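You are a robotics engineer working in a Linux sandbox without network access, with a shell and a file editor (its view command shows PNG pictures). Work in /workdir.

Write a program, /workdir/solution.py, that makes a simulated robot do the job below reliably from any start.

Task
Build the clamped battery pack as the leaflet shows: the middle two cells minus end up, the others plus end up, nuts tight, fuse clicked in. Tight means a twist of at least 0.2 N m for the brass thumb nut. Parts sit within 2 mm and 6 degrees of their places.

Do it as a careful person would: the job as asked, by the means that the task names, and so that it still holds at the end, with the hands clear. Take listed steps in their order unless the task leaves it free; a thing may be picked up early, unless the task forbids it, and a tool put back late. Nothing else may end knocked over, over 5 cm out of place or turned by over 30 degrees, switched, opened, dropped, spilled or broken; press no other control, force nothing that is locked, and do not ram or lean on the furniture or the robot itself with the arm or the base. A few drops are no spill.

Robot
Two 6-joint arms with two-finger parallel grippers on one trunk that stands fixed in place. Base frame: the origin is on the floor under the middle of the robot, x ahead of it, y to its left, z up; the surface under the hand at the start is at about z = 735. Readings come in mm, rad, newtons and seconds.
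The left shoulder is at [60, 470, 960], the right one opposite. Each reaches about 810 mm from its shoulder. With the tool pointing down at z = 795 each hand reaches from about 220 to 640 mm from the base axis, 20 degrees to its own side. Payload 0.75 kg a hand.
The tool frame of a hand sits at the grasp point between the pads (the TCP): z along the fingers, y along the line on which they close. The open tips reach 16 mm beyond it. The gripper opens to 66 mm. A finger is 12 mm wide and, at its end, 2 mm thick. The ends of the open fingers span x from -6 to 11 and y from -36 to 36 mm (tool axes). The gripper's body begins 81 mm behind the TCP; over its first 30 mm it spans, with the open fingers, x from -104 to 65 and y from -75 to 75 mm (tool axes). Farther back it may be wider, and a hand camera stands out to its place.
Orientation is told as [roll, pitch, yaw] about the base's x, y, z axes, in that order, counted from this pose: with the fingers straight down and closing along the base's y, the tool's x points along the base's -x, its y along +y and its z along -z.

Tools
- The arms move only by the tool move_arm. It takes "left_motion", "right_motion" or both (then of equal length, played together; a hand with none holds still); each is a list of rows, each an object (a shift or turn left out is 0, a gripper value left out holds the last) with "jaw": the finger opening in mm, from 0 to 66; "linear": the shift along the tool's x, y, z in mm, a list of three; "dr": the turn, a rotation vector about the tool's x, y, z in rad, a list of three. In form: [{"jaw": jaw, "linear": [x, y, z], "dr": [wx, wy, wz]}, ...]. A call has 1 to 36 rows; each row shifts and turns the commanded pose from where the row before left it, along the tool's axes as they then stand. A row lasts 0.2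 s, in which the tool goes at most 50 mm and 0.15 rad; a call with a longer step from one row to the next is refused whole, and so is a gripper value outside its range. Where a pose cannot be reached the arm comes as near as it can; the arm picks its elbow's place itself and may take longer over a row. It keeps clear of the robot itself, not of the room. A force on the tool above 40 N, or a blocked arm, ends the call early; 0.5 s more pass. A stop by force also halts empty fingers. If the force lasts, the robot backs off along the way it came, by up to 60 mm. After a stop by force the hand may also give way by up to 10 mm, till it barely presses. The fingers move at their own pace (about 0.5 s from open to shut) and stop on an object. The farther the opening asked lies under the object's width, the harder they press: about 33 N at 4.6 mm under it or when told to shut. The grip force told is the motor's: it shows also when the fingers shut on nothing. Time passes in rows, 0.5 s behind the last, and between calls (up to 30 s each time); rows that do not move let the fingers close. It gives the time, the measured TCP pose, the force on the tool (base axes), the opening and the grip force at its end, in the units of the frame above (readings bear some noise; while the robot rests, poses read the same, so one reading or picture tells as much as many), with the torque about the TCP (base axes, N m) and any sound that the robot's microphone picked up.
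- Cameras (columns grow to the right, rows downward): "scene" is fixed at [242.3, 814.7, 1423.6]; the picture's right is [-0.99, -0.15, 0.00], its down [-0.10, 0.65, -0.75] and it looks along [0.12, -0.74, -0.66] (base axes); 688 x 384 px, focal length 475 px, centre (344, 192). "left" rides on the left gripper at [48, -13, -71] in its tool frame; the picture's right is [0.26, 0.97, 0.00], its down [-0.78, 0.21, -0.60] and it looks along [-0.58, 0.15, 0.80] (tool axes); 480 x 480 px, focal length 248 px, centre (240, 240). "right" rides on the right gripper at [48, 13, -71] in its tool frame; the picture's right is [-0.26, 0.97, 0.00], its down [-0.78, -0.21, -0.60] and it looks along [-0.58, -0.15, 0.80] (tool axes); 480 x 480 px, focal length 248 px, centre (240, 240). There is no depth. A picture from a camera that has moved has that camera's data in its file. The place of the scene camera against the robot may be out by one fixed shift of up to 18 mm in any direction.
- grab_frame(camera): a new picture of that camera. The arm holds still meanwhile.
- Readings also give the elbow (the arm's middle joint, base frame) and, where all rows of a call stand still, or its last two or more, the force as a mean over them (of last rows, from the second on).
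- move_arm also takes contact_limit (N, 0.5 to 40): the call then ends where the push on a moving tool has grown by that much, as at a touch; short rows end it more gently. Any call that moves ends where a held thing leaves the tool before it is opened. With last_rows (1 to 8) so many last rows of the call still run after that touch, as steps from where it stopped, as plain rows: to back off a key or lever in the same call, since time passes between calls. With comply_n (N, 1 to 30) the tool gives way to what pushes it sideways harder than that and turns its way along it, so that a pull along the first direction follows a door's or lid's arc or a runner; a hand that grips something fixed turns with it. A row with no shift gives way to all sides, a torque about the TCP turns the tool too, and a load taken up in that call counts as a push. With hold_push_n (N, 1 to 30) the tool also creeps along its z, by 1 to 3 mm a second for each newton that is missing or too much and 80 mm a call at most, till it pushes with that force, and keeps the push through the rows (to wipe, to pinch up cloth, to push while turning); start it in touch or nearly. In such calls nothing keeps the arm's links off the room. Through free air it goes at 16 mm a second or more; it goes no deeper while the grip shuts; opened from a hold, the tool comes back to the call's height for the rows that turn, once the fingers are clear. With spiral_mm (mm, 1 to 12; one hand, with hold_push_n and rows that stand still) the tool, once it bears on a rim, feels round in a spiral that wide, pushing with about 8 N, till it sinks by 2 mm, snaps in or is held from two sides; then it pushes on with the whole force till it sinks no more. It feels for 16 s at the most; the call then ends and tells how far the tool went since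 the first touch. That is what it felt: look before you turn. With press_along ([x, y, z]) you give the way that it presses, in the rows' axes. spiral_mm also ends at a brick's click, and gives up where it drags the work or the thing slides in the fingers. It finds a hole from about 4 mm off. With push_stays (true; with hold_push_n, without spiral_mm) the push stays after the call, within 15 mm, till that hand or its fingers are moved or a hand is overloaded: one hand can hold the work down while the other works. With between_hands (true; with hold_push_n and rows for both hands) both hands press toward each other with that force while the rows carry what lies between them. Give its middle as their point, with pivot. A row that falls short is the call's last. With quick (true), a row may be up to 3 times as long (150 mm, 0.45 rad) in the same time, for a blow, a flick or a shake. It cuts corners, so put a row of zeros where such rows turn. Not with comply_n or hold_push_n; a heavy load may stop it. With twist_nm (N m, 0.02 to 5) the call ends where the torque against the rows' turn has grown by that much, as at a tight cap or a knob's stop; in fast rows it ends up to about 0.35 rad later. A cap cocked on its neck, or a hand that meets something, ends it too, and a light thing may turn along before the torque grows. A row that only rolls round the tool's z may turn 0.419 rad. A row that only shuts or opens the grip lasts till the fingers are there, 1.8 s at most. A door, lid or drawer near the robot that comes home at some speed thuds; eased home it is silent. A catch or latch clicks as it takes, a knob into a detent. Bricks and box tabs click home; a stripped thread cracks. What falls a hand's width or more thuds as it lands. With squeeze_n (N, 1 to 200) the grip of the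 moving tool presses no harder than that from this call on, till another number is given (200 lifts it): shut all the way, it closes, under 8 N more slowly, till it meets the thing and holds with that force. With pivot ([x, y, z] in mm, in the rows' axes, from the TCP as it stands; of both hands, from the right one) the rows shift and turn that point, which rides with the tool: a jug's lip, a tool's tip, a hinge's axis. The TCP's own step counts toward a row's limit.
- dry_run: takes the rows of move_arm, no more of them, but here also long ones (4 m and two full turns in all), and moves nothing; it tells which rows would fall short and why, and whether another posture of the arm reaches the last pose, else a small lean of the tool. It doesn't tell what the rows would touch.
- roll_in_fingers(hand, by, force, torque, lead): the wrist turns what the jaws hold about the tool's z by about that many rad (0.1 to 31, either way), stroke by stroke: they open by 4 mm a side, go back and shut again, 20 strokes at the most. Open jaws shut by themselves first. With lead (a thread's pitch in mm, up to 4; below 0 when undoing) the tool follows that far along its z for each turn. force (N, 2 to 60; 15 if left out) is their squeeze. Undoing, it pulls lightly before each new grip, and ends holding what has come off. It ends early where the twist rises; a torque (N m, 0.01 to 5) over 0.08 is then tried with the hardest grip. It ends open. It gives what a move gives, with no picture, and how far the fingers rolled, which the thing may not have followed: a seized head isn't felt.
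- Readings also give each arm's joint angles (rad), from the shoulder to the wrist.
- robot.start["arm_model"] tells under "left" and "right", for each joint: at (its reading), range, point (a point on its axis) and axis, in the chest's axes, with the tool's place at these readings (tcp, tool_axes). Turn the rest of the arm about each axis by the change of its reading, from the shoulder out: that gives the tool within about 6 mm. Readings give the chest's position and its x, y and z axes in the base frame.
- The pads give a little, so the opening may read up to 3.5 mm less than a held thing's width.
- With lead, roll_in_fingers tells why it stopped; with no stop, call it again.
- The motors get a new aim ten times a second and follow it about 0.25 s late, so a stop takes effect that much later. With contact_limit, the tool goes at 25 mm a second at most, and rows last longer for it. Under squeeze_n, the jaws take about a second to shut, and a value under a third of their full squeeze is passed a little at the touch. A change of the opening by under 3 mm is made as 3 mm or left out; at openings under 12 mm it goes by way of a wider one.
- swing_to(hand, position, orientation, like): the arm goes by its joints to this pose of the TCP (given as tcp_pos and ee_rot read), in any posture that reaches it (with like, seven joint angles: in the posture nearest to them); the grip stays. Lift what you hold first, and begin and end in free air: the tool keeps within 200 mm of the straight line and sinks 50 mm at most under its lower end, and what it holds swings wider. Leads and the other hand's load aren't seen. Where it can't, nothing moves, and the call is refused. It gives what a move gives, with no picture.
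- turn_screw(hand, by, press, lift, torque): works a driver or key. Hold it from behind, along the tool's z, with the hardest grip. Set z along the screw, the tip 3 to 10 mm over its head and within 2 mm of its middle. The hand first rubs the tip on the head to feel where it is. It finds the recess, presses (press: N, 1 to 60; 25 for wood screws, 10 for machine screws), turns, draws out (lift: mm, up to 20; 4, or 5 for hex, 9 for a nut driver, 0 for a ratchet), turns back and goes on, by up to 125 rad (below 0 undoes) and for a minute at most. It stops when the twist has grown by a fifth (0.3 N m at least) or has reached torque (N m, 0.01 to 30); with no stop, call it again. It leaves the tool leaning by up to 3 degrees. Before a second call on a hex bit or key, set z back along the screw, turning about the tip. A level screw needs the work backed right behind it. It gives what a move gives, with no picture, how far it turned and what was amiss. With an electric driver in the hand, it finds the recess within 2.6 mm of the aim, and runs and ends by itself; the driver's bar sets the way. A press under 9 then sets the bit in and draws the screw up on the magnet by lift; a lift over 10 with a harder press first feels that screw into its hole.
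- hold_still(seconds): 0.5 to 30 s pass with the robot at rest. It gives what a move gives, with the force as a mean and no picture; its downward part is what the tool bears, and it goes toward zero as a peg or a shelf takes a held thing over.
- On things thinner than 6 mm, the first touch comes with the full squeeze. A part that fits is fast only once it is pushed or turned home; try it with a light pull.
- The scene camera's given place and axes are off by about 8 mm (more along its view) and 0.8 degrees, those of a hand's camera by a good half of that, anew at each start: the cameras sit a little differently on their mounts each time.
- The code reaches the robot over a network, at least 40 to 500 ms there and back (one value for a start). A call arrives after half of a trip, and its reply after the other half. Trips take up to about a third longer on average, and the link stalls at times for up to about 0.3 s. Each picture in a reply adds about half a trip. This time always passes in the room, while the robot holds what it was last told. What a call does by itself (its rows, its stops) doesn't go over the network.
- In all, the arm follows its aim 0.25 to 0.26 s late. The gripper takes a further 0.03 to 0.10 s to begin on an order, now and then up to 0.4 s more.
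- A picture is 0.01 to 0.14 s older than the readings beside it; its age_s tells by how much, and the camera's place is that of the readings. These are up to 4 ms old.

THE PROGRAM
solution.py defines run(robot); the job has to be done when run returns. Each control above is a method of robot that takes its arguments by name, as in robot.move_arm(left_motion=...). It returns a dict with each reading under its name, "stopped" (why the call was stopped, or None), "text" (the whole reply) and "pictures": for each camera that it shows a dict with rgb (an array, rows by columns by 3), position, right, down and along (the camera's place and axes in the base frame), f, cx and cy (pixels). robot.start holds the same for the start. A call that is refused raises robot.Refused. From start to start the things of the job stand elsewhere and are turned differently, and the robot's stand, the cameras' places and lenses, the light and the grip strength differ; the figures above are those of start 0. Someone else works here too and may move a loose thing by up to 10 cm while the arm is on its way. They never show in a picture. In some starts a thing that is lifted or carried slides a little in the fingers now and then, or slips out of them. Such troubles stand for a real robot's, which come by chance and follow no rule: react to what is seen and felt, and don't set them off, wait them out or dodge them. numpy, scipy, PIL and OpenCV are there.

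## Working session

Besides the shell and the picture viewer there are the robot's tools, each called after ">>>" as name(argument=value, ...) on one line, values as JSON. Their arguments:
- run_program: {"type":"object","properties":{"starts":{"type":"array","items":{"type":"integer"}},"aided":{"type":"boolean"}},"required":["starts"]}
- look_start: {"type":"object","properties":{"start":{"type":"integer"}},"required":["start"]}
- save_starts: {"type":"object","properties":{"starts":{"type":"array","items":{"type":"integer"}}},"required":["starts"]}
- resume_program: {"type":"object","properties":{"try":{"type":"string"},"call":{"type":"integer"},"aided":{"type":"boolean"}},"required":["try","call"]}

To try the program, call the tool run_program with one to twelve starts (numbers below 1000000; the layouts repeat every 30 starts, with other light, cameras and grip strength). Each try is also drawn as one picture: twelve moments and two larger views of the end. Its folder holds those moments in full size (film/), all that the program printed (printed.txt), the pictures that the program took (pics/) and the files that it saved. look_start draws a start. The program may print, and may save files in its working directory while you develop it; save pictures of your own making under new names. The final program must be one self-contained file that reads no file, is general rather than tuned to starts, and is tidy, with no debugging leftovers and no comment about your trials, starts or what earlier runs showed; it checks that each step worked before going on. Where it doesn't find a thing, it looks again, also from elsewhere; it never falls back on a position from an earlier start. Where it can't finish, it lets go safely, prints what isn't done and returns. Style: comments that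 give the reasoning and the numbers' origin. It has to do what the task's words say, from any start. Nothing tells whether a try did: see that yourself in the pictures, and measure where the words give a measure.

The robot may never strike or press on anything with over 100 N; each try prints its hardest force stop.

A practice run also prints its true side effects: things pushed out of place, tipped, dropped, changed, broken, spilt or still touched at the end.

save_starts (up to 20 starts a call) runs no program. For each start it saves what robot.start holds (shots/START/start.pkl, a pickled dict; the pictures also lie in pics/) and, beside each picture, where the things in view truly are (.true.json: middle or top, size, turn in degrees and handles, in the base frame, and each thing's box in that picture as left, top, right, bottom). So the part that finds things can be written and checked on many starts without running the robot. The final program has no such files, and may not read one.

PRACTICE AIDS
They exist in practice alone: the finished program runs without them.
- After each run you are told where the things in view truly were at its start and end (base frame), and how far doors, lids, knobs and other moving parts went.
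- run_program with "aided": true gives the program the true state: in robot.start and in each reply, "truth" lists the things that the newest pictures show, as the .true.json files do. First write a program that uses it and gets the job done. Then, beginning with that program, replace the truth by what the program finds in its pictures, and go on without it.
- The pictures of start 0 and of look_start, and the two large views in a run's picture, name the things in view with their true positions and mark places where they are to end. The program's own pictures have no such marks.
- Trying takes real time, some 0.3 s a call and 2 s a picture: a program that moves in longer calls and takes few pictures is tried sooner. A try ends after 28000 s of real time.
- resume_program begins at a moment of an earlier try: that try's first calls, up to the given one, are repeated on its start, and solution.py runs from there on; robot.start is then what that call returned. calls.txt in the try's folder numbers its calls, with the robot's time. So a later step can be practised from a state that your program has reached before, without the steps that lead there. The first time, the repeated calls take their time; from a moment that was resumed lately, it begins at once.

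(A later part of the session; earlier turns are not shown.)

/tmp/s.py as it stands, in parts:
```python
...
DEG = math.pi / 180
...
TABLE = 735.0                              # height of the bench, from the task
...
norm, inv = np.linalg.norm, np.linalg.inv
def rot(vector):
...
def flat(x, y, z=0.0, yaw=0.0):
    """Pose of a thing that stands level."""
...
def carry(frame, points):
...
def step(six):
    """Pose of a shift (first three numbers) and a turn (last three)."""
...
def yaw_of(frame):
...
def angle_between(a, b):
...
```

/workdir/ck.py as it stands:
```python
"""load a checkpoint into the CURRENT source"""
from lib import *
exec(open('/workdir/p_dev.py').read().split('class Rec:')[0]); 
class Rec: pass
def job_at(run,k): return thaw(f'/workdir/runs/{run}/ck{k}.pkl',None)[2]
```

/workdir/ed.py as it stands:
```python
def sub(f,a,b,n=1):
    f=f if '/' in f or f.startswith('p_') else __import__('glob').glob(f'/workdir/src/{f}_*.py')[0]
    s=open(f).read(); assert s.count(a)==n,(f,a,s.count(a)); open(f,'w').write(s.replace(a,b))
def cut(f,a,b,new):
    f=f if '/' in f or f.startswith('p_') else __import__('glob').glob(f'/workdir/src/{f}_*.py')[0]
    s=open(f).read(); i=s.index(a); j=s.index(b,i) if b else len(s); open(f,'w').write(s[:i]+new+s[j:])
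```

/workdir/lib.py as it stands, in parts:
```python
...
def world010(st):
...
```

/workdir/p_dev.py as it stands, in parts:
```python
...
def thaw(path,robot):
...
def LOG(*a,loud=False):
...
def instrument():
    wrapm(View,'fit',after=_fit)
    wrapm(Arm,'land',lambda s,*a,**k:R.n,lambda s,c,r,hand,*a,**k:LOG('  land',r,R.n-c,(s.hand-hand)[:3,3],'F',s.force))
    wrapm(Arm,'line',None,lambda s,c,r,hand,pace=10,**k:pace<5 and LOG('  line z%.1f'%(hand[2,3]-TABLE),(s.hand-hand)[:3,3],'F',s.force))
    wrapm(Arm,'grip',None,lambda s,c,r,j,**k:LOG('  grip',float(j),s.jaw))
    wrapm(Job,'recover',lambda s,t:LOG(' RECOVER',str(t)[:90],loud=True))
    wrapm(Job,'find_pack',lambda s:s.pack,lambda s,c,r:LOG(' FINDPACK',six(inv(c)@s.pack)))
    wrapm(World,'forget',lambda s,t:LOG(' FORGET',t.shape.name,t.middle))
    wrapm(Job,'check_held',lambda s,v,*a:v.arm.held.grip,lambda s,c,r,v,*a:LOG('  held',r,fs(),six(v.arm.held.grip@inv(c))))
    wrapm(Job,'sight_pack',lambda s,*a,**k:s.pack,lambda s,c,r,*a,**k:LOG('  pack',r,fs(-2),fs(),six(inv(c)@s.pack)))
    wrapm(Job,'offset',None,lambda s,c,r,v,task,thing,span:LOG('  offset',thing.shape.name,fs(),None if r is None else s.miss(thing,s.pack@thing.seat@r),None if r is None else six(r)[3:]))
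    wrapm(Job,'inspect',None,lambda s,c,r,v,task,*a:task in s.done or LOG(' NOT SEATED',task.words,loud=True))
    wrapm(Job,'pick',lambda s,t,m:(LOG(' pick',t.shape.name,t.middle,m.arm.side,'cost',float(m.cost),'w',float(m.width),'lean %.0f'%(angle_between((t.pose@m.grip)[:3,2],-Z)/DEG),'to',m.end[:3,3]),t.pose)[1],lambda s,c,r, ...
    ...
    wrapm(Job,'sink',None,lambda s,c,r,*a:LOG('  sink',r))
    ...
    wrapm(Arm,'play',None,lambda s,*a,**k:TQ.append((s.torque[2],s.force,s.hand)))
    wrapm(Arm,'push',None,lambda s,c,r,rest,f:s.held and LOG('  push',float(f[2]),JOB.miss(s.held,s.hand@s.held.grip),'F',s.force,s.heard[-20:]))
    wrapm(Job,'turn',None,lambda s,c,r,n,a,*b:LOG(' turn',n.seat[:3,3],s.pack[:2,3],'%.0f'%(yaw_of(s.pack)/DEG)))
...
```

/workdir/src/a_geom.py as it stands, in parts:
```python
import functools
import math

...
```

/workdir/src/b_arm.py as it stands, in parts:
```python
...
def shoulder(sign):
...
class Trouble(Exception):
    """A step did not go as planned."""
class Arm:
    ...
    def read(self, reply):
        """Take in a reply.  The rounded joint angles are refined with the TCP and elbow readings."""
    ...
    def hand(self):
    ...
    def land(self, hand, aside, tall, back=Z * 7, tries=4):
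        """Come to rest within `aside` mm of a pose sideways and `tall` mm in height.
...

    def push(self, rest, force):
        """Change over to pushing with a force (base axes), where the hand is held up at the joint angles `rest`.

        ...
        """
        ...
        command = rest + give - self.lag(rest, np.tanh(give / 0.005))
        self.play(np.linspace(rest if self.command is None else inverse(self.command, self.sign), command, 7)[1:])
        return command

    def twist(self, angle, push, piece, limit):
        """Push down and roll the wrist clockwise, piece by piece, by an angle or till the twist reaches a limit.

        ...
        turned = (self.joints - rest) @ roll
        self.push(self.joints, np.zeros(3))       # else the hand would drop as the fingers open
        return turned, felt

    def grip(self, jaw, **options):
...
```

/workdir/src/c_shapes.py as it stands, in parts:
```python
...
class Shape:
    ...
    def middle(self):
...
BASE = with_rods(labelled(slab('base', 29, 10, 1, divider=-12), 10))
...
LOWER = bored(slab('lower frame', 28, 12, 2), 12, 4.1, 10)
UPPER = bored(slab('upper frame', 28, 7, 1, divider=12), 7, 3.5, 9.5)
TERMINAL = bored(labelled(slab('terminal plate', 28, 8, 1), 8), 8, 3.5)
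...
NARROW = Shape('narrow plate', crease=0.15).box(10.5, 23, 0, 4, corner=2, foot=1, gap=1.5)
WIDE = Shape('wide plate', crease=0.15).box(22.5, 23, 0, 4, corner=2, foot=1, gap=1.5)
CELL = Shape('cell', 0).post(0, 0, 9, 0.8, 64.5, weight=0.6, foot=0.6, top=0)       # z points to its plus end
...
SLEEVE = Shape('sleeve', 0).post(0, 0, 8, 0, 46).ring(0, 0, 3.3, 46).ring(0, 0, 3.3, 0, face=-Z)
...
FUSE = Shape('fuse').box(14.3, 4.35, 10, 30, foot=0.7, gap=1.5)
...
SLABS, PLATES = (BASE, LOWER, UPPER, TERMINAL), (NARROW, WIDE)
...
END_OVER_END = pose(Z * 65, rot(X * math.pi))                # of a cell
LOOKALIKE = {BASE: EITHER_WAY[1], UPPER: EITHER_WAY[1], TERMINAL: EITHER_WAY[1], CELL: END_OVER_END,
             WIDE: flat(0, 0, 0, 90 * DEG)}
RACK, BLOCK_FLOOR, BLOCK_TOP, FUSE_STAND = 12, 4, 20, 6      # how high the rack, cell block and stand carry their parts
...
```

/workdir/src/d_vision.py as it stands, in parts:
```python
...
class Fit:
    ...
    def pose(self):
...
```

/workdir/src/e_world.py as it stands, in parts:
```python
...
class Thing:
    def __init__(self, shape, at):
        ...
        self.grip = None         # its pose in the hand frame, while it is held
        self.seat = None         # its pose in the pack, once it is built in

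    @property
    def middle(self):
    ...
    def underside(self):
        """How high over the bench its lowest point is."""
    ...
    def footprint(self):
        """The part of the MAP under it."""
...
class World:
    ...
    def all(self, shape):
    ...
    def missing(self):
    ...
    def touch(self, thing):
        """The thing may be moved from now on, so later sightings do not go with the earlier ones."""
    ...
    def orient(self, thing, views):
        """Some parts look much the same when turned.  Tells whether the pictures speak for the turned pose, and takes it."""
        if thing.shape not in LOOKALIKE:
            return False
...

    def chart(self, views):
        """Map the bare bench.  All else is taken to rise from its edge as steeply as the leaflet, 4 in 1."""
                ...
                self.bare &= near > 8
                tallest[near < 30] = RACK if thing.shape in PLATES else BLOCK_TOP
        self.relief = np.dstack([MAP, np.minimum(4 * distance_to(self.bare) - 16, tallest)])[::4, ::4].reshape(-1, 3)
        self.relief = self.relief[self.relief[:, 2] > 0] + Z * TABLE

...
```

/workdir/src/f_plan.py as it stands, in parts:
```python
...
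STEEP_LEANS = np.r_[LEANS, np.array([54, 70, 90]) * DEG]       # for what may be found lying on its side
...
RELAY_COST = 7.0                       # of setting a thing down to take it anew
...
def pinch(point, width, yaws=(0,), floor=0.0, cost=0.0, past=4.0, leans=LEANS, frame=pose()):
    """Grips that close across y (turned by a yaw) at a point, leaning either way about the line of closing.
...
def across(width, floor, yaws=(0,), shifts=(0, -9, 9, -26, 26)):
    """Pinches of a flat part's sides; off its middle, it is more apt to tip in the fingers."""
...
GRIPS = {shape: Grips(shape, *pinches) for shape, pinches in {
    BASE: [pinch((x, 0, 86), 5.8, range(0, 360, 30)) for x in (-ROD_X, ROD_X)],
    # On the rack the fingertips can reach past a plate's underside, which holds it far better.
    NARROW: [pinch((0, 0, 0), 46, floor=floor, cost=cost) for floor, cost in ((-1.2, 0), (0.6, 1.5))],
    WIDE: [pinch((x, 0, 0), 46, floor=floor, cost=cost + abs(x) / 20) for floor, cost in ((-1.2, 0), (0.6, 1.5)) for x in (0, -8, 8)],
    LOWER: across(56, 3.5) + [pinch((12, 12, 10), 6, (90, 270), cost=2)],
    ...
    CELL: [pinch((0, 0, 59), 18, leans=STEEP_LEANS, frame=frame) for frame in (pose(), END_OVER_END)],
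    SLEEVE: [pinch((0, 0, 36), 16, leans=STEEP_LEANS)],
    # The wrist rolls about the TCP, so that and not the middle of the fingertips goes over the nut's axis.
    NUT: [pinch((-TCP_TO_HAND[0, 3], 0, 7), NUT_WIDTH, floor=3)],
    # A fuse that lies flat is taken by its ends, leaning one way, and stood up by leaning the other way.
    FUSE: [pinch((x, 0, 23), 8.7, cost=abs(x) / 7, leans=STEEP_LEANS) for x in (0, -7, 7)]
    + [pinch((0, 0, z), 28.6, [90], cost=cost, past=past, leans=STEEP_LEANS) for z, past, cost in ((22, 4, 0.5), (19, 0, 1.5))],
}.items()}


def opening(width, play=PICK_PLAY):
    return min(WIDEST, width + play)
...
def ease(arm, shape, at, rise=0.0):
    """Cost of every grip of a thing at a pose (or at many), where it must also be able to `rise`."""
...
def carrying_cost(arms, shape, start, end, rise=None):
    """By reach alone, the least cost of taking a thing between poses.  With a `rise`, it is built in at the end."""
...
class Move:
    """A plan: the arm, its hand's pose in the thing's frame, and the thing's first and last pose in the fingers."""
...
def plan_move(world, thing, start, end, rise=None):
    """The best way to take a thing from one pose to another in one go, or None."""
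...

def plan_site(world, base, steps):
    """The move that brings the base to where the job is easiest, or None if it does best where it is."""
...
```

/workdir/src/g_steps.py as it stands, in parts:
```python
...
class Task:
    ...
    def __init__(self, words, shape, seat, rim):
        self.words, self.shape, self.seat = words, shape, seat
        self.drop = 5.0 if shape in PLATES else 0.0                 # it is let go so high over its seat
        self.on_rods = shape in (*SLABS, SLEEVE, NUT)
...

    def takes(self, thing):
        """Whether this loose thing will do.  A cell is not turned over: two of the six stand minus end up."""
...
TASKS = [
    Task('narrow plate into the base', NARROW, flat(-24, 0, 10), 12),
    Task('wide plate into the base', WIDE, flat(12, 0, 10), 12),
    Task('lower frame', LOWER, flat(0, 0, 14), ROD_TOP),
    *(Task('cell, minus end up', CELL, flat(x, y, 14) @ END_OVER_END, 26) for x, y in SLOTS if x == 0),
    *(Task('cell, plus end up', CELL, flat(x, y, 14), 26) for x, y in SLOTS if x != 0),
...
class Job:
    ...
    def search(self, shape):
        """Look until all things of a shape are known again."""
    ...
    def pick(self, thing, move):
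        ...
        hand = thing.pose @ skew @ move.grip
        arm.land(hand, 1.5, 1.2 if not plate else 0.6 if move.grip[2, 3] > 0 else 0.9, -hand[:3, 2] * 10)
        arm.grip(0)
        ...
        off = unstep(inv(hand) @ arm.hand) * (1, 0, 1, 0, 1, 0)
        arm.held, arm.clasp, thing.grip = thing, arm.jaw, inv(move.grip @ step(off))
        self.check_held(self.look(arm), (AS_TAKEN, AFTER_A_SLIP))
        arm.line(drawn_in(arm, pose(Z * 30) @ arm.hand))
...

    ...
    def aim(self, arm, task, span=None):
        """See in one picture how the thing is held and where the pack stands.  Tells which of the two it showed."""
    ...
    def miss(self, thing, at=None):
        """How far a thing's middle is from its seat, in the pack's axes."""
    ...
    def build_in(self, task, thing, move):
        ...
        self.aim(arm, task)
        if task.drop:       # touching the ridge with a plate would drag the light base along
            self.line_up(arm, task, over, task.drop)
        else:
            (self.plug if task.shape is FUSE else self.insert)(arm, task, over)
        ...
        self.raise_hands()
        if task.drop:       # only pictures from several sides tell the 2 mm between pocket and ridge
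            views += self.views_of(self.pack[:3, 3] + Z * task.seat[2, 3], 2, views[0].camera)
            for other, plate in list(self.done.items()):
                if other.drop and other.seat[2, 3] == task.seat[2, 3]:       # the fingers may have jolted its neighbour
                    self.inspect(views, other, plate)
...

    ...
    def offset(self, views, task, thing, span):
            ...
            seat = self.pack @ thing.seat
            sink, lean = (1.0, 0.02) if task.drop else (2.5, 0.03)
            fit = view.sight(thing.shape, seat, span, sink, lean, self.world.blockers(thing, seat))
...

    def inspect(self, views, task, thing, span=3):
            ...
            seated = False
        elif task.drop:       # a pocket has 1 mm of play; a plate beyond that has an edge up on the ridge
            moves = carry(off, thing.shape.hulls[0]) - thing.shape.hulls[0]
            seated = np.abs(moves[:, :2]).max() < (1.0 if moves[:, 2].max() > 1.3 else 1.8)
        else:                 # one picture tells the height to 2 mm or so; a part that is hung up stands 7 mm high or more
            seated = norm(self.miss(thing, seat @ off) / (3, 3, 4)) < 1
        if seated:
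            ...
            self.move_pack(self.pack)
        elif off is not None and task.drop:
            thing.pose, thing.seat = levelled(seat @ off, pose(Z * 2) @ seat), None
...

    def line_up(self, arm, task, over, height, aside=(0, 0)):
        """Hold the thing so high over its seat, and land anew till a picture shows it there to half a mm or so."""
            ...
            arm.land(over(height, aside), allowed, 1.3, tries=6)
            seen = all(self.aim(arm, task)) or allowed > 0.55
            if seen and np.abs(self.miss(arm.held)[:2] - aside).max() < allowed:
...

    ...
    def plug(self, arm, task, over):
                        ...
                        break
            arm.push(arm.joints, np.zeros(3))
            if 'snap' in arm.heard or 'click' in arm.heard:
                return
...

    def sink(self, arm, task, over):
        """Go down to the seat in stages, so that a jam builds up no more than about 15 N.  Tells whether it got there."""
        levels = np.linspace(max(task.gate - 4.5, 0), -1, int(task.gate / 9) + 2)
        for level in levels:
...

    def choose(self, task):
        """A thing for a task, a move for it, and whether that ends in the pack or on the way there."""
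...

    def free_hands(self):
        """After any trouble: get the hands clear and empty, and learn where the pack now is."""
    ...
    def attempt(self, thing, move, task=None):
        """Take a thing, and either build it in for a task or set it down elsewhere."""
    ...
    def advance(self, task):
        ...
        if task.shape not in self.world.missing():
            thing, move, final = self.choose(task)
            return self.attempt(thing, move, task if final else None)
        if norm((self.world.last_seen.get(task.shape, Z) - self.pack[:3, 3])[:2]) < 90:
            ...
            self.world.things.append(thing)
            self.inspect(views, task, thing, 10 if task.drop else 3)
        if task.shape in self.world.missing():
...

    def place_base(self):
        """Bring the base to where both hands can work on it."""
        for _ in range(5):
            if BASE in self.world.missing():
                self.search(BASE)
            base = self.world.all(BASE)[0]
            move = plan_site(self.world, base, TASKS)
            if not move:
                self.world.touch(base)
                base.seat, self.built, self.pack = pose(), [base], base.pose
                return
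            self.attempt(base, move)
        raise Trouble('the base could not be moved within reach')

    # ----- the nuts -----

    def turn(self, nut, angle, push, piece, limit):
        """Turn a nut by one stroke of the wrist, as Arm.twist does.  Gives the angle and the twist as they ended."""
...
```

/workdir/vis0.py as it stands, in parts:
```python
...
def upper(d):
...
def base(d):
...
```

View /workdir/v/a.png

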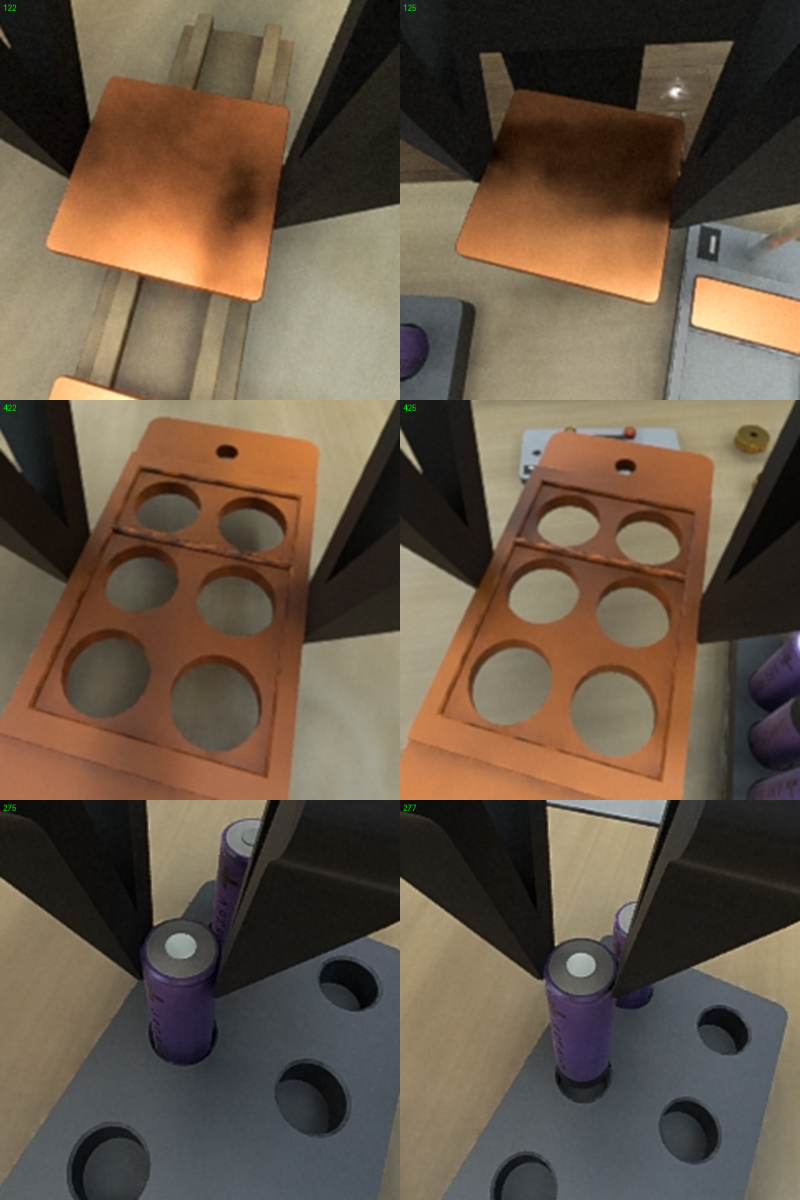

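```bash
cd /workdir && export OMP_NUM_THREADS=1 OPENBLAS_NUM_THREADS=1 && cat > e2.py <<'EOF'
from ed import *
sub('b','''    def twist(self''','''    def settle(self):
        """Command every joint to the middle of its friction band, where the jitter of the motors' aim cannot move it."""
        self.push(self.joints, np.zeros(3), 2)

    def twist(self''')
sub('b',"def push(self, rest, force):","def push(self, rest, force, rows=6):")
sub('b',"command, 7)[1:])","command, rows + 1)[1:])")
sub('b',"self.push(self.joints, np.zeros(3))       # else","self.settle()       # else")
sub('g',"            arm.push(arm.joints, np.zeros(3))\n","            arm.settle()\n")
sub('e',"""        self.seat = None         # its pose in the pack, once it is built in
""","""        self.seat = None         # its pose in the pack, once it is built in
        self.handled = False     # once it has been held, there is no more doubt which way round it is
""")
sub('e',"if thing.shape not in LOOKALIKE:","if thing.handled or thing.shape not in LOOKALIKE:")
sub('g',"        arm.held, arm.clasp, thing.grip = thing, arm.jaw, inv(move.grip @ step(off))\n","        arm.held, arm.clasp, thing.grip, thing.handled = thing, arm.jaw, inv(move.grip @ step(off)), True\n")
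sub('e',"""        self.relief = np.dstack(""","""        self.bare = cv2.morphologyEx(self.bare.astype('u1'), cv2.MORPH_CLOSE, np.ones((5, 5))) > 0       # specks are grain
        self.relief = np.dstack(""")
cut('f',"    # On the rack the fingertips","    SLEEVE: [","""    # A thing may slide by 9 mm in the fingers, so they reach deep: on the rack, past a plate's underside.
    NARROW: [pinch((0, 0, 0), 46, floor=floor, cost=cost) for floor, cost in ((-3, 0), (0.6, 1.5))],
    WIDE: [pinch((x, 0, 0), 46, floor=floor, cost=cost + abs(x) / 20) for floor, cost in ((-3, 0), (0.6, 1.5)) for x in (0, -8, 8)],
    LOWER: across(56, 1.8) + [pinch((12, 12, 10), 6, (90, 270), cost=2)],
    UPPER: across(56, 1.0, (0, 180)) + [pinch((-12, 12, 5), 7.7, (90, 270), 1.0, cost=2)],
    TERMINAL: across(56, 1.2, (0, 180)) + [pinch((0, 0, 13), 14, (0, 180), 9.5, 0.3),
                                           pinch((0, 0, 13), 34, (90, 270), 9.5, 0.6)],
    CELL: [pinch((0, 0, z), 18, cost=cost, leans=STEEP_LEANS, frame=frame)
           for z, cost in ((52, 0), (59, 1.9)) for frame in (pose(), END_OVER_END)],
""")
sub('g',"self.drop = 5.0 if shape in PLATES else 0.0                 # it is let go so high over its seat","self.drop = 7.0 if shape in PLATES else 0.0                 # it is let go up to so high over its seat")
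sub('g',"""            self.line_up(arm, task, over, task.drop)
""","""            tips = carry(inv(thing.grip), [4.9 * X, -4.9 * X])[:, 2].min()
            self.line_up(arm, task, over, max(4.2, 3.8 - tips))
""")
sub('g',"""            seen = all(self.aim(arm, task)) or""","""            arm.settle()
            seen = all(self.aim(arm, task)) or""")
sub('g',"arm.land(hand, 1.5, 1.2 if not plate else 0.6 if move.grip[2, 3] > 0 else 0.9, -hand[:3, 2] * 10)","arm.land(hand, 1.5, 0.7 if 0 < move.grip[2, 3] < 1.5 else 1.2, -hand[:3, 2] * 10)       # finer just over the bench")
sub('g',"""one picture tells the height to 2 mm or so; a part that is hung up stands 7 mm high or more
            seated = norm(self.miss(thing, seat @ off) / (3, 3, 4)) < 1""","""one picture tells the height to a few mm; a part that is hung up stands at its gate
            seated = norm(self.miss(thing, seat @ off) / (3, 3, np.clip(task.gate / 2, 4, 6))) < 1""")
cut('f',"def plan_site(",None,'''def plan_site(world, base, tasks):
    """The move that brings the base to where the job is easiest, or None if it does best where it is."""
    spots, costs, loose = base.pose[None], [0], list(world.things)
    for margin, cost in ((18, 0), (12, 3), (7, 8)):
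        free = world.spots(base, pose(), margin)
        stretch = sum(norm(free[:, :2, 3] - shoulder(arm.sign)[:2], axis=1) ** 4 for arm in world.arms)
        free = free[np.argsort(stretch)[:300:3]]
        spots, costs = np.vstack([spots, free]), np.r_[costs, np.full(len(free), RELAY_COST + cost)]
    for task in tasks:
        thing = next(thing for thing in loose if task.takes(thing))
        loose.remove(thing)
        seats = spots @ task.seat
        builds = np.where(GRIPS[task.shape].builds, GRIPS[task.shape].costs, np.inf)
        onward = np.min([(ease(arm, task.shape, seats, task.rise).min(-1) + builds).min(-1) for arm in world.arms], 0)
        costs += np.minimum(carrying_cost(world.arms, task.shape, thing.pose, seats, task.rise), onward + RELAY_COST + 2)
    for k in np.argsort(costs)[:40]:
        move = plan_move(world, base, base.pose, spots[k]) if k else None
        if move or not k:
            return move
''')
sub('p_dev.py',"lambda s,c,r,rest,f:s.held and LOG","lambda s,c,r,rest,f,*a:s.held and s.held.shape is FUSE and LOG")
EOF
python3 e2.py && cat > m42.py <<'EOF'
"""offline plan test on surveyed layouts"""
from ck import *
import glob
for st in map(int,sys.argv[1:]):
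    ck=sorted(glob.glob(f'runs/*_start{st}/ck-1.pkl')); ck=[c for c in ck if c[5:8]>='033']
    if ck: job=thaw(ck[-1],None)[2]; W=job.world; A=job.arms
    else:
        A,V,T,W=world010(st); W.bare,W.relief=pickle.load(open(f'v/r{st}.pkl','rb'))
        job=object.__new__(Job); job.world=W; job.arms=A
    if W.missing(): print(st,'missing'); continue
    class VV:
        def bare(s): return W.bare
    W.chart([VV()]); t0=time.time(); base=W.all(BASE)[0]; m=plan_site(W,base,TASKS)
    s=f'{st} base {base.pose[:2,3].round()} '
    if m: base.pose=m.end; s+=f'-> {m.end[:2,3].round()} {yaw_of(m.end)/DEG:.0f} {m.arm.side[0]}{m.cost:.1f} '
    s+='%.0fs '%(time.time()-t0); base.seat=pose(); job.built=[base]; job.pack=base.pose
    for task in TASKS:
        for _ in range(3):
            try: th,m,fin=job.choose(task)
            except Trouble as e: s+=' !!'+str(e); break
            deep='^' if (task.shape in PLATES and m.grip[2,3]>0) or (task.shape is CELL and abs(m.grip[2,3]-32.5)>20) else ''
            s+=f" {task.shape.name[:1]}{deep}{'' if fin else '~'}{m.arm.side[0].upper()}{angle_between((th.pose@m.grip)[:3,2],-Z)/DEG:.0f}/{m.cost:.0f}"; th.pose=m.end
            if fin: th.seat=inv(job.pack)@m.end; th.pose=job.pack@pose(-Z*task.drop)@th.seat; break
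    print(s,'%.0fs'%(time.time()-t0),flush=True)
EOF
(timeout 560 python3 m42.py 14 15 16 17 18 19 0 1 2 > v/o1.txt 2>&1 &) ; timeout 560 python3 m42.py 3 4 5 6 7 8 9 10 11 > v/o2.txt 2>&1; sleep 20; cat v/o1.txt v/o2.txt
```

```text
14 base [533. -10.] -> [349.  80.] -135 r1.1 17s  n^L0/3 w^L10/4 lL10/5 cR18/2 cR18/3 cL18/3 c^R26/12 cR10/3 c^R10/10 sL0/1 sR10/2 uL10/2 w^L0/3 n^L18/19 tL0/2 n~R26/11 nL0/1 nR0/1 fR18/2 47s
15 base [466. 101.] -> [397.  92.] -113 l0.7 25s  n^L0/3 w^L10/4 lL10/2 cL10/1 cL18/3 cL0/2 c^L10/9 cL18/3 c^L26/12 sL0/1 sR10/2 uL0/1 w^L0/2 n^L0/2 tL10/3 n~R10/9 nL0/1 n~R26/11 nL0/1 fR18/12 50s
16 base [404.  89.] -> [337.  44.] 158 l0.7 28s  n^L0/3 w^L10/3 lL10/2 cR10/1 cR10/2 cL10/3 c^R10/9 cR18/3 c^R10/9 sL0/1 sR0/2 uL0/1 w^L0/2 n^L0/2 tL10/2 n~R18/10 nL0/1 n~R26/12 nR0/2 fR10/3 39s
17 base [444. 101.] 29s  n^L0/3 w^L10/4 lL10/2 cL0/1 cL0/1 cL0/2 c^L10/9 cL0/2 c^L0/8 sL0/1 sL0/1 uL0/1 w^L0/2 n^L0/2 tL0/2 n~L34/12 nL0/1 n~R10/9 nL0/1 f~R36/25 fL36/10 51s
18 base [336.  77.] 28s  n^L0/3 w^L10/4 lL0/4 cL10/1 cR18/3 cL10/3 c^L10/10 cL18/3 cL34/12 sL0/1 sL0/1 uL0/1 w^L0/2 n^L0/2 tL0/1 n~R26/11 nL0/1 n~R10/11 nL0/1 fR18/2 54s
3 base [413. 167.] -> [301. -28.] -90 l0.9 31s  n^L0/3 w^L10/4 lR10/2 cR0/1 cR0/1 cR0/2 c^R10/9 cR0/2 c^R10/9 sR0/1 sR0/1 uL0/1 w^L0/2 n^L0/3 tL26/4 nR0/1 nR0/1 fR10/1 38s
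4 base [422. -24.] -> [301. -16.] -90 r0.7 24s  n^L0/3 w^L10/4 lL10/2 cR0/1 cR0/1 cR0/2 c^R0/9 cR0/2 c^R0/9 sR0/1 sR10/1 uL0/1 w^L0/2 n^L0/3 tL26/3 nR0/1 n~R18/9 nR0/1 fR18/2 31s
5 base [297.  10.] 27s  n^L10/4 w^L10/3 lL10/4 cR0/1 cR10/2 cR0/2 c^R0/9 cR0/2 c^R10/9 sR0/1 sR18/6 uL0/1 w^L0/2 n^L0/2 tL26/3 nR0/1 nR0/2 f~R0/18 fL36/9 38s
6 base [334.  88.] 26s  n^L0/3 w^L10/4 lL10/3 cL0/1 cL10/2 cL0/2 c^L10/9 cL10/3 cL34/12 sL0/1 sL0/1 uL0/1 w^L0/2 n^L0/2 tL0/1 n~L18/9 nL0/1 n~L34/11 nL0/1 fR41/13 52s
7 base [322. 160.] 32s  n^L0/3 w^L10/4 lL10/2 cL0/1 cL0/1 cL0/2 c^L10/9 cL0/2 c^L0/9 sL0/1 sL0/1 uL0/1 w^L0/2 n^L0/3 tL0/1 n~L10/9 nL0/1 n~L26/10 nL0/1 fL10/1 42s
8 base [331.  63.] -> [325.  20.] 0 l0.9 27s  n^L0/3 w^L10/4 lL10/2 cR0/1 cL10/2 cR0/2 c^R0/8 cR0/2 c^R0/9 sL0/1 sR10/4 uL0/1 w^L0/2 n^L0/2 tL10/1 nR0/1 nR0/3 fR10/2 35s
9 base [464. -27.] -> [289.   8.] -90 r0.7 25s  n^L0/3 w^L10/4 lL10/2 cR0/1 cR10/1 cR0/2 c^R10/9 cR0/2 c^R0/8 sL0/1 sR0/1 uL0/1 w^L0/2 n^L0/2 tL26/3 nR0/1 n~R26/10 nR0/1 fR10/2 33s
10 base [433. -80.] -> [337. -52.] -23 r0.7 27s  n^L0/3 w^L10/4 lR10/2 cR0/1 cR0/1 cR0/2 c^R0/9 cR0/2 c^R0/9 sR0/1 sR18/2 uL10/1 w^L10/3 n^L10/4 tL10/1 nR0/1 n~R34/11 nR0/1 fR0/3 35s
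11 base [399.  32.] -> [325.  32.] 0 l0.9 28s  n^L0/3 w^L10/4 lL10/2 cR0/1 cR10/2 cL0/2 c^L10/9 cR0/2 c^R10/10 sL0/1 sL0/1 uL0/1 w^L0/2 n^L0/2 tL10/1 nR0/1 n~R47/15 nL0/1 fR10/1 43s
```

```bash
cd /workdir && export OMP_NUM_THREADS=1 OPENBLAS_NUM_THREADS=1 && cat v/o1.txt | tail -4; pkill -f m42.py; cat > e3.py <<'EOF'
from ed import *
sub('e',"tallest[near < 30] = RACK if thing.shape in PLATES else BLOCK_TOP","tallest[near < 30] = RACK / 2 if thing.shape in PLATES else BLOCK_TOP      # the rails are under the plates")
sub('g',"""        self.drop = 7.0 if shape in PLATES else 0.0                 # it is let go up to so high over its seat
""","""        self.drop = {NARROW: 7, WIDE: 7, CELL: 6}.get(shape, 0)     # the fingers have no room to take it any lower
""")
sub('g',"        if task.drop:       # touching","        if task.shape in PLATES:       # touching")
sub('g',"        if task.drop:       # only","        if task.shape in PLATES:       # only")
sub('g',"if other.drop and other.seat","if other.shape in PLATES and other.seat")
sub('g',"(1.0, 0.02) if task.drop else","(1.0, 0.02) if task.shape in PLATES else")
sub('g',"        elif task.drop:       # a pocket","        elif task.shape in PLATES:       # a pocket")
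sub('g',"elif off is not None and task.drop:","elif off is not None and task.shape in PLATES:")
sub('g',"10 if task.drop else 3","10 if task.shape in PLATES else 3")
sub('g',"levels = np.linspace(max(task.gate - 4.5, 0), -1, int(task.gate / 9) + 2)","levels = np.linspace(max(task.gate - 4.5, 0), task.drop - 1, int((task.gate - task.drop) / 9) + 2)")
EOF
python3 e3.py; (timeout 560 python3 m42.py 14 15 19 > v/o1.txt 2>&1 &) ; timeout 560 python3 m42.py 3 18 6 > v/o2.txt 2>&1; sleep 10; cat v/o1.txt v/o2.txt
```

```text
16 base [404.  89.] -> [337.  44.] 158 l0.7 28s  n^L0/3 w^L10/3 lL10/2 cR10/1 cR10/2 cL10/3 c^R10/9 cR18/3 c^R10/9 sL0/1 sR0/2 uL0/1 w^L0/2 n^L0/2 tL10/2 n~R18/10 nL0/1 n~R26/12 nR0/2 fR10/3 39s
17 base [444. 101.] 29s  n^L0/3 w^L10/4 lL10/2 cL0/1 cL0/1 cL0/2 c^L10/9 cL0/2 c^L0/8 sL0/1 sL0/1 uL0/1 w^L0/2 n^L0/2 tL0/2 n~L34/12 nL0/1 n~R10/9 nL0/1 f~R36/25 fL36/10 51s
18 base [336.  77.] 28s  n^L0/3 w^L10/4 lL0/4 cL10/1 cR18/3 cL10/3 c^L10/10 cL18/3 cL34/12 sL0/1 sL0/1 uL0/1 w^L0/2 n^L0/2 tL0/1 n~R26/11 nL0/1 n~R10/11 nL0/1 fR18/2 54s
19 base [ 480. -108.] -> [457. -16.] -90 r1.1 25s  n^R18/6 w^L18/8 lR10/3 cR10/1 cR10/3 cR10/4 c^R18/13 cR10/3 c^R10/9 sL10/1 sR10/1 uL18/4 w^L10/5 n^L18/7 tL34/6 !!no hand can take the nut !!no hand can take the nut !!no hand can take the fuse 167s
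14 base [533. -10.] -> [349.  80.] -135 r1.1 17s  nL0/1 wL0/3 lL10/5 cR18/2 cR18/3 cL18/3 c^R18/8 cR10/2 c^R10/6 sL0/1 sR10/2 uL10/2 wL0/1 nL18/17 tL0/2 n~R26/11 nL0/1 nR0/1 fR18/2 36s
15 base [466. 101.] -> [397.  92.] -113 l0.7 42s  nL0/1 wL0/3 lL10/2 cL10/1 cL18/2 cL0/1 c^L10/6 cL18/2 c^R18/8 sL0/1 sR10/2 uL0/1 wL0/1 nL0/1 tL10/3 n~R10/9 nL0/1 n~R26/11 nL0/1 fR18/12 53s
3 base [413. 167.] -> [301. -28.] -90 l0.9 31s  nL0/1 wL0/3 lR10/2 cR0/1 cR0/1 cR0/2 c^R0/6 cR0/1 c^R10/6 sR0/1 sR0/1 uL0/1 wL0/1 nL10/2 tL26/4 nR0/1 nR0/1 fR10/1 35s
18 base [336.  77.] 42s  nL0/1 wL0/3 lL0/4 cL10/1 cR18/3 cL10/2 c^L10/7 cL18/3 c^R18/8 sL0/1 sL0/1 uL0/1 wL0/1 nL0/1 tL0/1 n~R26/11 nL0/1 n~R10/11 nL0/1 fR18/2 57s
6 base [334.  88.] 38s  nL0/1 wL0/3 lL10/3 cL0/1 cL10/2 cL0/2 c^L10/6 cL10/2 c^L18/7 sL0/1 sL0/1 uL0/1 wL0/1 nL0/1 tL0/1 n~L18/9 nL0/1 n~L34/11 nL0/1 fR41/13 49s
```

```bash
cd /workdir && export OMP_NUM_THREADS=1 OPENBLAS_NUM_THREADS=1 && python3 - <<'EOF'
from ed import *
sub('f',"((52, 0), (59, 1.9))","((52, 0), (57, 1.9))")
EOF
cat > m43.py <<'EOF'
from ck import *
job=job_at('033_start19',-1); W=job.world; base=W.all(BASE)[0]
class VV:
    def bare(s): return W.bare
W.chart([VV()])
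im=np.dstack([W.bare*200]*3).astype('u1')
for t in W.things: im[t.footprint()]=(0,0,255) if t is not base else (0,255,0)
cv2.imwrite('v/b.png',cv2.resize(im[::-1,::-1],None,fx=1.5,fy=1.5))
for margin in (18,12,7):
    free=W.spots(base,pose(),margin); print(margin,len(free))
    stretch = sum(norm(free[:, :2, 3] - shoulder(arm.sign)[:2], axis=1) ** 4 for arm in W.arms)
    free = free[np.argsort(stretch)[:300:3]]; print(np.c_[free[::12,:2,3],[yaw_of(f)/DEG for f in free[::12]]].round().tolist())
pack=flat(457,-16,TABLE,-90*DEG)
for task in TASKS[-3:]:
    print(task.words,[ (ease(a,task.shape,pack@task.seat,task.rise).min(-1)+np.where(GRIPS[task.shape].builds,0,np.inf)).min() for a in W.arms],[t.middle.round() for t in W.all(task.shape)])
EOF
python3 m43.py
```

```text
18 461
[[457.0, -4.0, -113.0], [469.0, -52.0, 135.0], [457.0, 104.0, -113.0], [457.0, 116.0, 0.0], [457.0, 128.0, 180.0], [457.0, 140.0, 0.0], [481.0, 116.0, -90.0], [493.0, -112.0, 45.0], [505.0, -112.0, -67.0]]
12 917
[[445.0, -16.0, 68.0], [445.0, 80.0, 158.0], [457.0, 68.0, -90.0], [457.0, 80.0, -67.0], [457.0, 92.0, 158.0], [481.0, -16.0, -67.0], [457.0, 104.0, 0.0], [469.0, 92.0, -135.0], [493.0, -28.0, 112.0]]
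7 1457
[[433.0, 56.0, 135.0], [457.0, -16.0, 45.0], [445.0, 80.0, -23.0], [445.0, 92.0, 0.0], [469.0, 20.0, -67.0], [469.0, -40.0, -67.0], [445.0, 104.0, 23.0], [469.0, -64.0, 158.0], [481.0, 8.0, -45.0]]
nut [np.float64(2.497969396809213), np.float64(inf)] [array([559., -35., 742.]), array([ 612., -158.,  742.])]
nut [np.float64(inf), np.float64(0.20701912800664138)] [array([559., -35., 742.]), array([ 612., -158.,  742.])]
fuse [np.float64(0.9917649719526035), np.float64(0.4697946866134229)] [array([ 618., -236.,  740.])]
```

View /workdir/v/b.png

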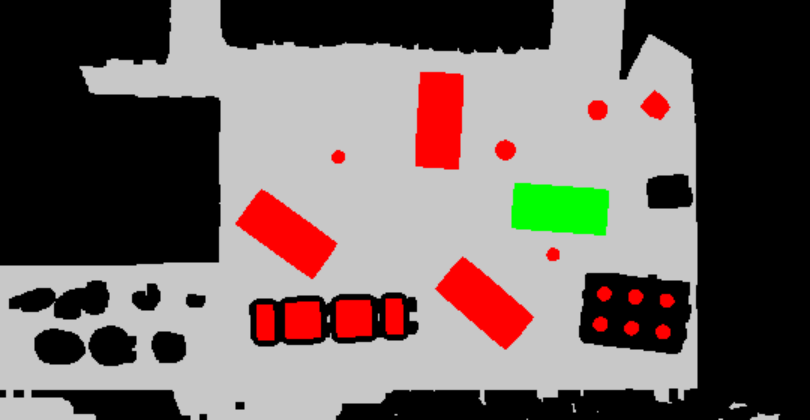

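```bash
cd /workdir && export OMP_NUM_THREADS=1 OPENBLAS_NUM_THREADS=1 && cat > m43.py <<'EOF'
from ck import *
import cProfile,pstats
job=job_at('033_start19',12); W=job.world
class VV:
    def bare(s): return W.bare
W.chart([VV()])
f=W.all(FUSE)[0]; print(f.pose.round(2)); task=TASKS[-1]; seat=job.pack@task.seat
for skew in (0,10,-10,20,-20):
    start = pose(f.middle, rot(Z * skew * DEG)) @ pose(-f.middle) @ f.pose
    for a in W.arms[1:]:
        e=ease(a,FUSE,start).min(-1); print(skew,a.side,[(int(GRIPS[FUSE].widths[k]),round(GRIPS[FUSE].leans[k]/DEG),round(angle_between((start@GRIPS[FUSE].hands[k,0])[:3,2],-Z)/DEG),round(e[k],1)) for k in np.where(np.isfinite(e))[0]])
job=job_at('033_start15',0); job.done={}
pr=cProfile.Profile(); pr.enable()
for task in TASKS: th,m,fin=job.choose(task)
pr.disable(); pstats.Stats(pr).sort_stats('tottime').print_stats(10)
EOF
python3 m43.py | cut -c1-260
```

```text
[[  -0.78   -0.      0.62  608.25]
 [   0.62   -0.      0.78 -247.22]
 [  -0.      1.      0.    739.5 ]
 [   0.      0.      0.      1.  ]]
0 right []
10 right []
-10 right []
20 right []
-20 right []
         767659 function calls in 8.708 seconds

   Ordered by: internal time
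   List reduced from 158 to 10 due to restriction <10>

   ncalls  tottime  percall  cumtime  percall filename:lineno(function)
   105836    1.995    0.000    1.995    0.000 {method 'reduce' of 'numpy.ufunc' objects}
    10137    1.516    0.000    3.734    0.000 /workdir/solution.py:1232(room)
      666    1.242    0.002    1.920    0.003 /workdir/solution.py:131(inverse)
      666    0.530    0.001    2.509    0.004 /workdir/solution.py:195(joints_for)
     1336    0.434    0.000    0.446    0.000 /workdir/solution.py:101(about)
      276    0.383    0.001    3.343    0.012 /workdir/solution.py:1242(strain)
     2154    0.342    0.000    0.624    0.000 /workdir/solution.py:1284(<genexpr>)
    10137    0.293    0.000    2.873    0.000 /workdir/solution.py:1290(<genexpr>)
      828    0.265    0.000    0.385    0.000 /workdir/solution.py:1250(<genexpr>)
    11660    0.217    0.000    0.223    0.000 /workdir/solution.py:40(carry)
```

```bash
cd /workdir && export OMP_NUM_THREADS=1 OPENBLAS_NUM_THREADS=1 && cat > e4.py <<'EOF'
from ed import *
sub('a',"import functools\n","import copy\nimport functools\n")
cut('f',"    # A fuse that lies flat","}.items()}",'''    # A fuse that lies flat is taken by its ends, leaning one way, and stood up by leaning the other way.
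    # If it lies too far off for that, it is first fetched: leaning over its blades, or by its top and the blades' tips.
    FUSE: [pinch((x, 0, 23), 8.7, cost=abs(x) / 7, leans=STEEP_LEANS) for x in (0, -7, 7)]
    + [pinch((0, 0, z), 28.6, [90], cost=cost, past=past, leans=np.r_[STEEP_LEANS, 108 * DEG, 126 * DEG])
       for z, past, cost in ((22, 4, 0.5), (19, 0, 1.5))]
    + [pinch((0, 0, 4), 30, (0, 180), 1.0, 5, frame=pose((0, -4.35, 15), rot(-X * 90 * DEG)))],
''')
cut('f',"def plan_site(",None,'''def plan_task(world, pack, task):
    """A thing for a task, a move for it, and whether that ends in the pack or on the way there.  None if there is none."""
    seat, rise = pack @ pose(Z * task.drop) @ task.seat, task.gate + 30
    loose = [thing for thing in world.all(task.shape) if thing.seat is None]
    on_pack = [thing for thing in loose if np.abs(carry(inv(pack), thing.middle)[:2] / (62, 29)).max() < 1]
    things = on_pack or [thing for thing in loose if task.takes(thing)] or loose
    things.sort(key=lambda thing: norm(thing.middle - seat[:3, 3]))
    options = []
    # Where no hand gets square to a thing, the fingers come askew and turn it as they close.
    for skew, cost in ((0, 0), (10, 5), (-10, 5), (20, 12), (-20, 12)):
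        for final in (True, False):
            for thing in things:
                least = min((move.cost for _, move, _ in options), default=np.inf)
                if least > cost + (1 if final else RELAY_COST + 3 + 6 * things.index(thing)):
                    start = pose(thing.middle, rot(Z * skew * DEG)) @ pose(-thing.middle) @ thing.pose
                    move = (plan_move if final else plan_relay)(world, thing, start, seat, rise)
                    if move:
                        move.cost += cost
                        options.append((thing, move, final))
    return min(options, key=lambda option: option[1].cost, default=None)


def rehearse(world, site, tasks):
    """What the tasks would cost with the base at this pose, as the growing pack gets in the way."""
    world, total = copy.copy(world), 0
    world.things = [copy.copy(thing) for thing in world.things]
    world.all(BASE)[0].pose = site
    for task in tasks:
        option = plan_task(world, site, task)
        total += option[1].cost if option else 100
        if option:
            option[0].pose, option[0].seat = site @ task.seat, task.seat
    return total


def plan_site(world, base, tasks):
    """The move that brings the base to where the job is easiest, or None if it does best where it is."""
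    spots, extras, loose = base.pose[None], [0], list(world.things)
    for margin, cost in ((18, 0), (12, 3), (7, 8)):
        free = world.spots(base, pose(), margin)
        stretch = sum(norm(free[:, :2, 3] - shoulder(arm.sign)[:2], axis=1) ** 4 for arm in world.arms)
        free = free[np.argsort(stretch)[:270:3]]
        spots, extras = np.vstack([spots, free]), np.r_[extras, np.full(len(free), RELAY_COST + cost)]
    costs = extras.copy()       # by reach alone, which ranks the spots that are worth rehearsing
    for task in tasks:
        thing = next((thing for thing in loose if task.takes(thing)), None)
        if thing:
            loose.remove(thing)
            seats, grips = spots @ task.seat, GRIPS[task.shape]
            builds = np.where(grips.builds, grips.costs, np.inf)
            onward = np.min([(ease(arm, task.shape, seats, task.rise).min(-1) + builds).min(-1) for arm in world.arms], 0)
            costs += np.minimum(carrying_cost(world.arms, task.shape, thing.pose, seats, task.rise), onward + RELAY_COST + 2)
    best, tried = Move(np.inf), []
    for k in np.argsort(costs):
        if costs[k] + 20 + 6 * len(tried) >= best.cost or len(tried) == 8:       # clearances add 20 at the least
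            break
        if all(norm((spots[k] - other)[:2, [0, 3]] * (60, 1)) > 35 for other in tried):       # not much like one before
            move = plan_move(world, base, base.pose, spots[k]) if k else Move(0)
            if move:
                tried.append(spots[k])
                move.cost += extras[k] + rehearse(world, spots[k], tasks)
                best = min(best, move, key=lambda move: move.cost)
    return best if best.arm else None
''')
cut('g',"    def choose(self","    def free_hands","")
sub('g',"""            thing, move, final = self.choose(task)
""","""            option = plan_task(self.world, self.pack, task)
            if not option:
                raise Trouble(f'no hand can take the {task.shape.name}')
            thing, move, final = option
""")
cut('g',"    def place_base(","    # ----- the nuts",'''    def place_base(self):
        """Bring the base to where both hands can work on it."""
        world, move = self.world, None
        for _ in range(5):
            if BASE in world.missing():
                self.search(BASE)
            base = world.all(BASE)[0]
            arrived = move and norm((base.pose - move.end)[:2, [0, 3]] * (60, 1)) < 8
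            move = None if arrived else plan_site(world, base, TASKS)
            if not move:
                world.touch(base)
                base.seat, self.built, self.pack = pose(), [base], base.pose
                return
            self.attempt(base, move)
        raise Trouble('the base could not be moved within reach')

''')
s=open('m42.py').read()
s=s.replace("""            try: th,m,fin=job.choose(task)
            except Trouble as e: s+=' !!'+str(e); break
""","""            o=plan_task(W,job.pack,task)
            if not o: s+=' !!'+task.words; break
            th,m,fin=o
""").replace("import glob\n","import glob,lib\nimport solution as S\n_r=S.rehearse\ndef rh(w,site,t):\n    c=_r(w,site,t); print('   reh',site[:2,3].round(),round(yaw_of(site)/DEG),round(c)); return c\nS.rehearse=rh\n").replace("abs(m.grip[2,3]-32.5)>20","abs(m.grip[2,3]-32.5)>19")
open('m42.py','w').write(s)
EOF
python3 e4.py; head -8 lib.py; (timeout 560 python3 m42.py 14 15 19 > v/o1.txt 2>&1 &) ; timeout 560 python3 m42.py 3 18 6 17 > v/o2.txt 2>&1; sleep 10; cat v/o1.txt v/o2.txt
```

```text
import glob,pickle,sys,time
exec(compile(''.join(open(p).read() for p in sorted(glob.glob('/workdir/src/[a-y]_*.py'))),'/workdir/solution.py','exec'))
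from mont import mont
from scipy.spatial import cKDTree
np.set_printoptions(suppress=True,linewidth=200)
class Fake:
    start=None
def fake_arm(side):
Traceback (most recent call last):
  File "/workdir/m42.py", line 5, in <module>
    _r=S.rehearse
       ^^^^^^^^^^
AttributeError: module 'solution' has no attribute 'rehearse'
19 base [ 480. -108.] -> [457. -16.] -90 r1.1 41s  nR18/4 wL18/7 lR10/3 cR10/1 cR18/3 cR10/3 c^R18/7 cR10/2 c^R10/6 sL10/1 sR10/1 uL18/4 wL10/3 nL18/6 tL34/6 !!no hand can take the nut !!no hand can take the nut !!no hand can take the fuse 218s
Traceback (most recent call last):
  File "/workdir/m42.py", line 5, in <module>
    _r=S.rehearse
       ^^^^^^^^^^
AttributeError: module 'solution' has no attribute 'rehearse'
```

```bash
cd /workdir && export OMP_NUM_THREADS=1 OPENBLAS_NUM_THREADS=1 && pkill -f m42.py; sed -i 's/^import solution as S$/S=lib/' m42.py; (timeout 570 python3 m42.py 14 15 19 > v/o1.txt 2>&1 &) ; timeout 570 python3 m42.py 3 18 6 17 > v/o2.txt 2>&1; sleep 5; cat v/o1.txt v/o2.txt
```

```text
   reh [349.  80.] -135 73
   reh [325.  56.] 45 64
   reh [385. 104.] -135 78
14 base [533. -10.] -> [325.  56.] 45 l80.6 89s  nL0/2 wL0/3 lL10/5 cR10/1 cR10/3 cR0/2 c^R0/7 cR10/2 c^R18/8 sL0/1 sR18/7 uL10/1 wL0/1 nL18/8 tL0/2 nR0/1 n~R26/11 nL0/1 fR10/1 98s
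   reh [397.  92.] -113 69
   reh [397.  56.] 180 62
   reh [421.  80.] -135 71
15 base [466. 101.] -> [397.  56.] 180 l69.4 88s  nL0/2 wL0/3 lL0/3 cL10/1 cR18/2 cL0/2 c^L10/7 cL18/2 c^R10/9 sL0/1 sL10/1 uL0/1 wL0/1 nL0/1 tL10/2 n~R10/9 nL0/1 n~R26/11 nL0/1 fR26/5 100s
   reh [301. -28.] -90 37
   reh [301. -52.] 90 40
3 base [413. 167.] -> [301. -28.] -90 l45.1 46s  nL0/1 wL0/3 lR10/2 cR0/1 cR0/1 cR0/2 c^R0/7 cR0/1 c^R10/7 sR0/1 sR0/1 uL0/1 wL0/1 nL10/2 tL26/4 nR0/1 nR0/1 fR10/1 53s
   reh [336.  77.] -16 63
   reh [313.  56.] 112 66
   reh [361.  32.] -158 56
18 base [336.  77.] 73s  nL0/1 wL0/3 lL0/4 cL10/1 cR18/3 cL10/2 c^L10/8 cL18/3 c^R18/9 sL0/1 sL0/1 uL0/1 wL0/1 nL0/1 tL0/1 n~R26/11 nL0/1 n~R10/11 nL0/1 fR18/2 85s
   reh [334.  88.] 20 69
   reh [325.  68.] 180 67
   reh [313. 104.] 90 69
6 base [334.  88.] 78s  nL0/1 wL0/3 lL10/3 cL0/1 cL10/2 cL0/2 c^L10/7 cL10/2 c^L18/8 sL0/1 sL0/1 uL0/1 wL0/1 nL0/1 tL0/1 n~L18/9 nL0/1 n~L34/11 nL0/1 fR41/13 89s
   reh [444. 101.] -90 78
   reh [433. 116.] 180 63
   reh [421. 104.] 112 61
17 base [444. 101.] -> [421. 104.] 112 l68.8 68s  nL0/2 wL0/3 lL10/2 cL0/1 cL0/1 cL0/2 c^L0/6 cL0/1 c^L10/7 sL0/1 sL10/1 uL0/1 wL0/1 nL0/1 tL10/1 n~R10/9 nL0/1 n~L34/12 nL0/1 fR36/9 79s
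```

```bash
cd /workdir && sleep 120; tail -8 v/o1.txt
```

```text
   reh [349.  80.] -135 73
   reh [325.  56.] 45 64
   reh [385. 104.] -135 78
14 base [533. -10.] -> [325.  56.] 45 l80.6 89s  nL0/2 wL0/3 lL10/5 cR10/1 cR10/3 cR0/2 c^R0/7 cR10/2 c^R18/8 sL0/1 sR18/7 uL10/1 wL0/1 nL18/8 tL0/2 nR0/1 n~R26/11 nL0/1 fR10/1 98s
   reh [397.  92.] -113 69
   reh [397.  56.] 180 62
   reh [421.  80.] -135 71
15 base [466. 101.] -> [397.  56.] 180 l69.4 88s  nL0/2 wL0/3 lL0/3 cL10/1 cR18/2 cL0/2 c^L10/7 cL18/2 c^R10/9 sL0/1 sL10/1 uL0/1 wL0/1 nL0/1 tL10/2 n~R10/9 nL0/1 n~R26/11 nL0/1 fR26/5 100s
```

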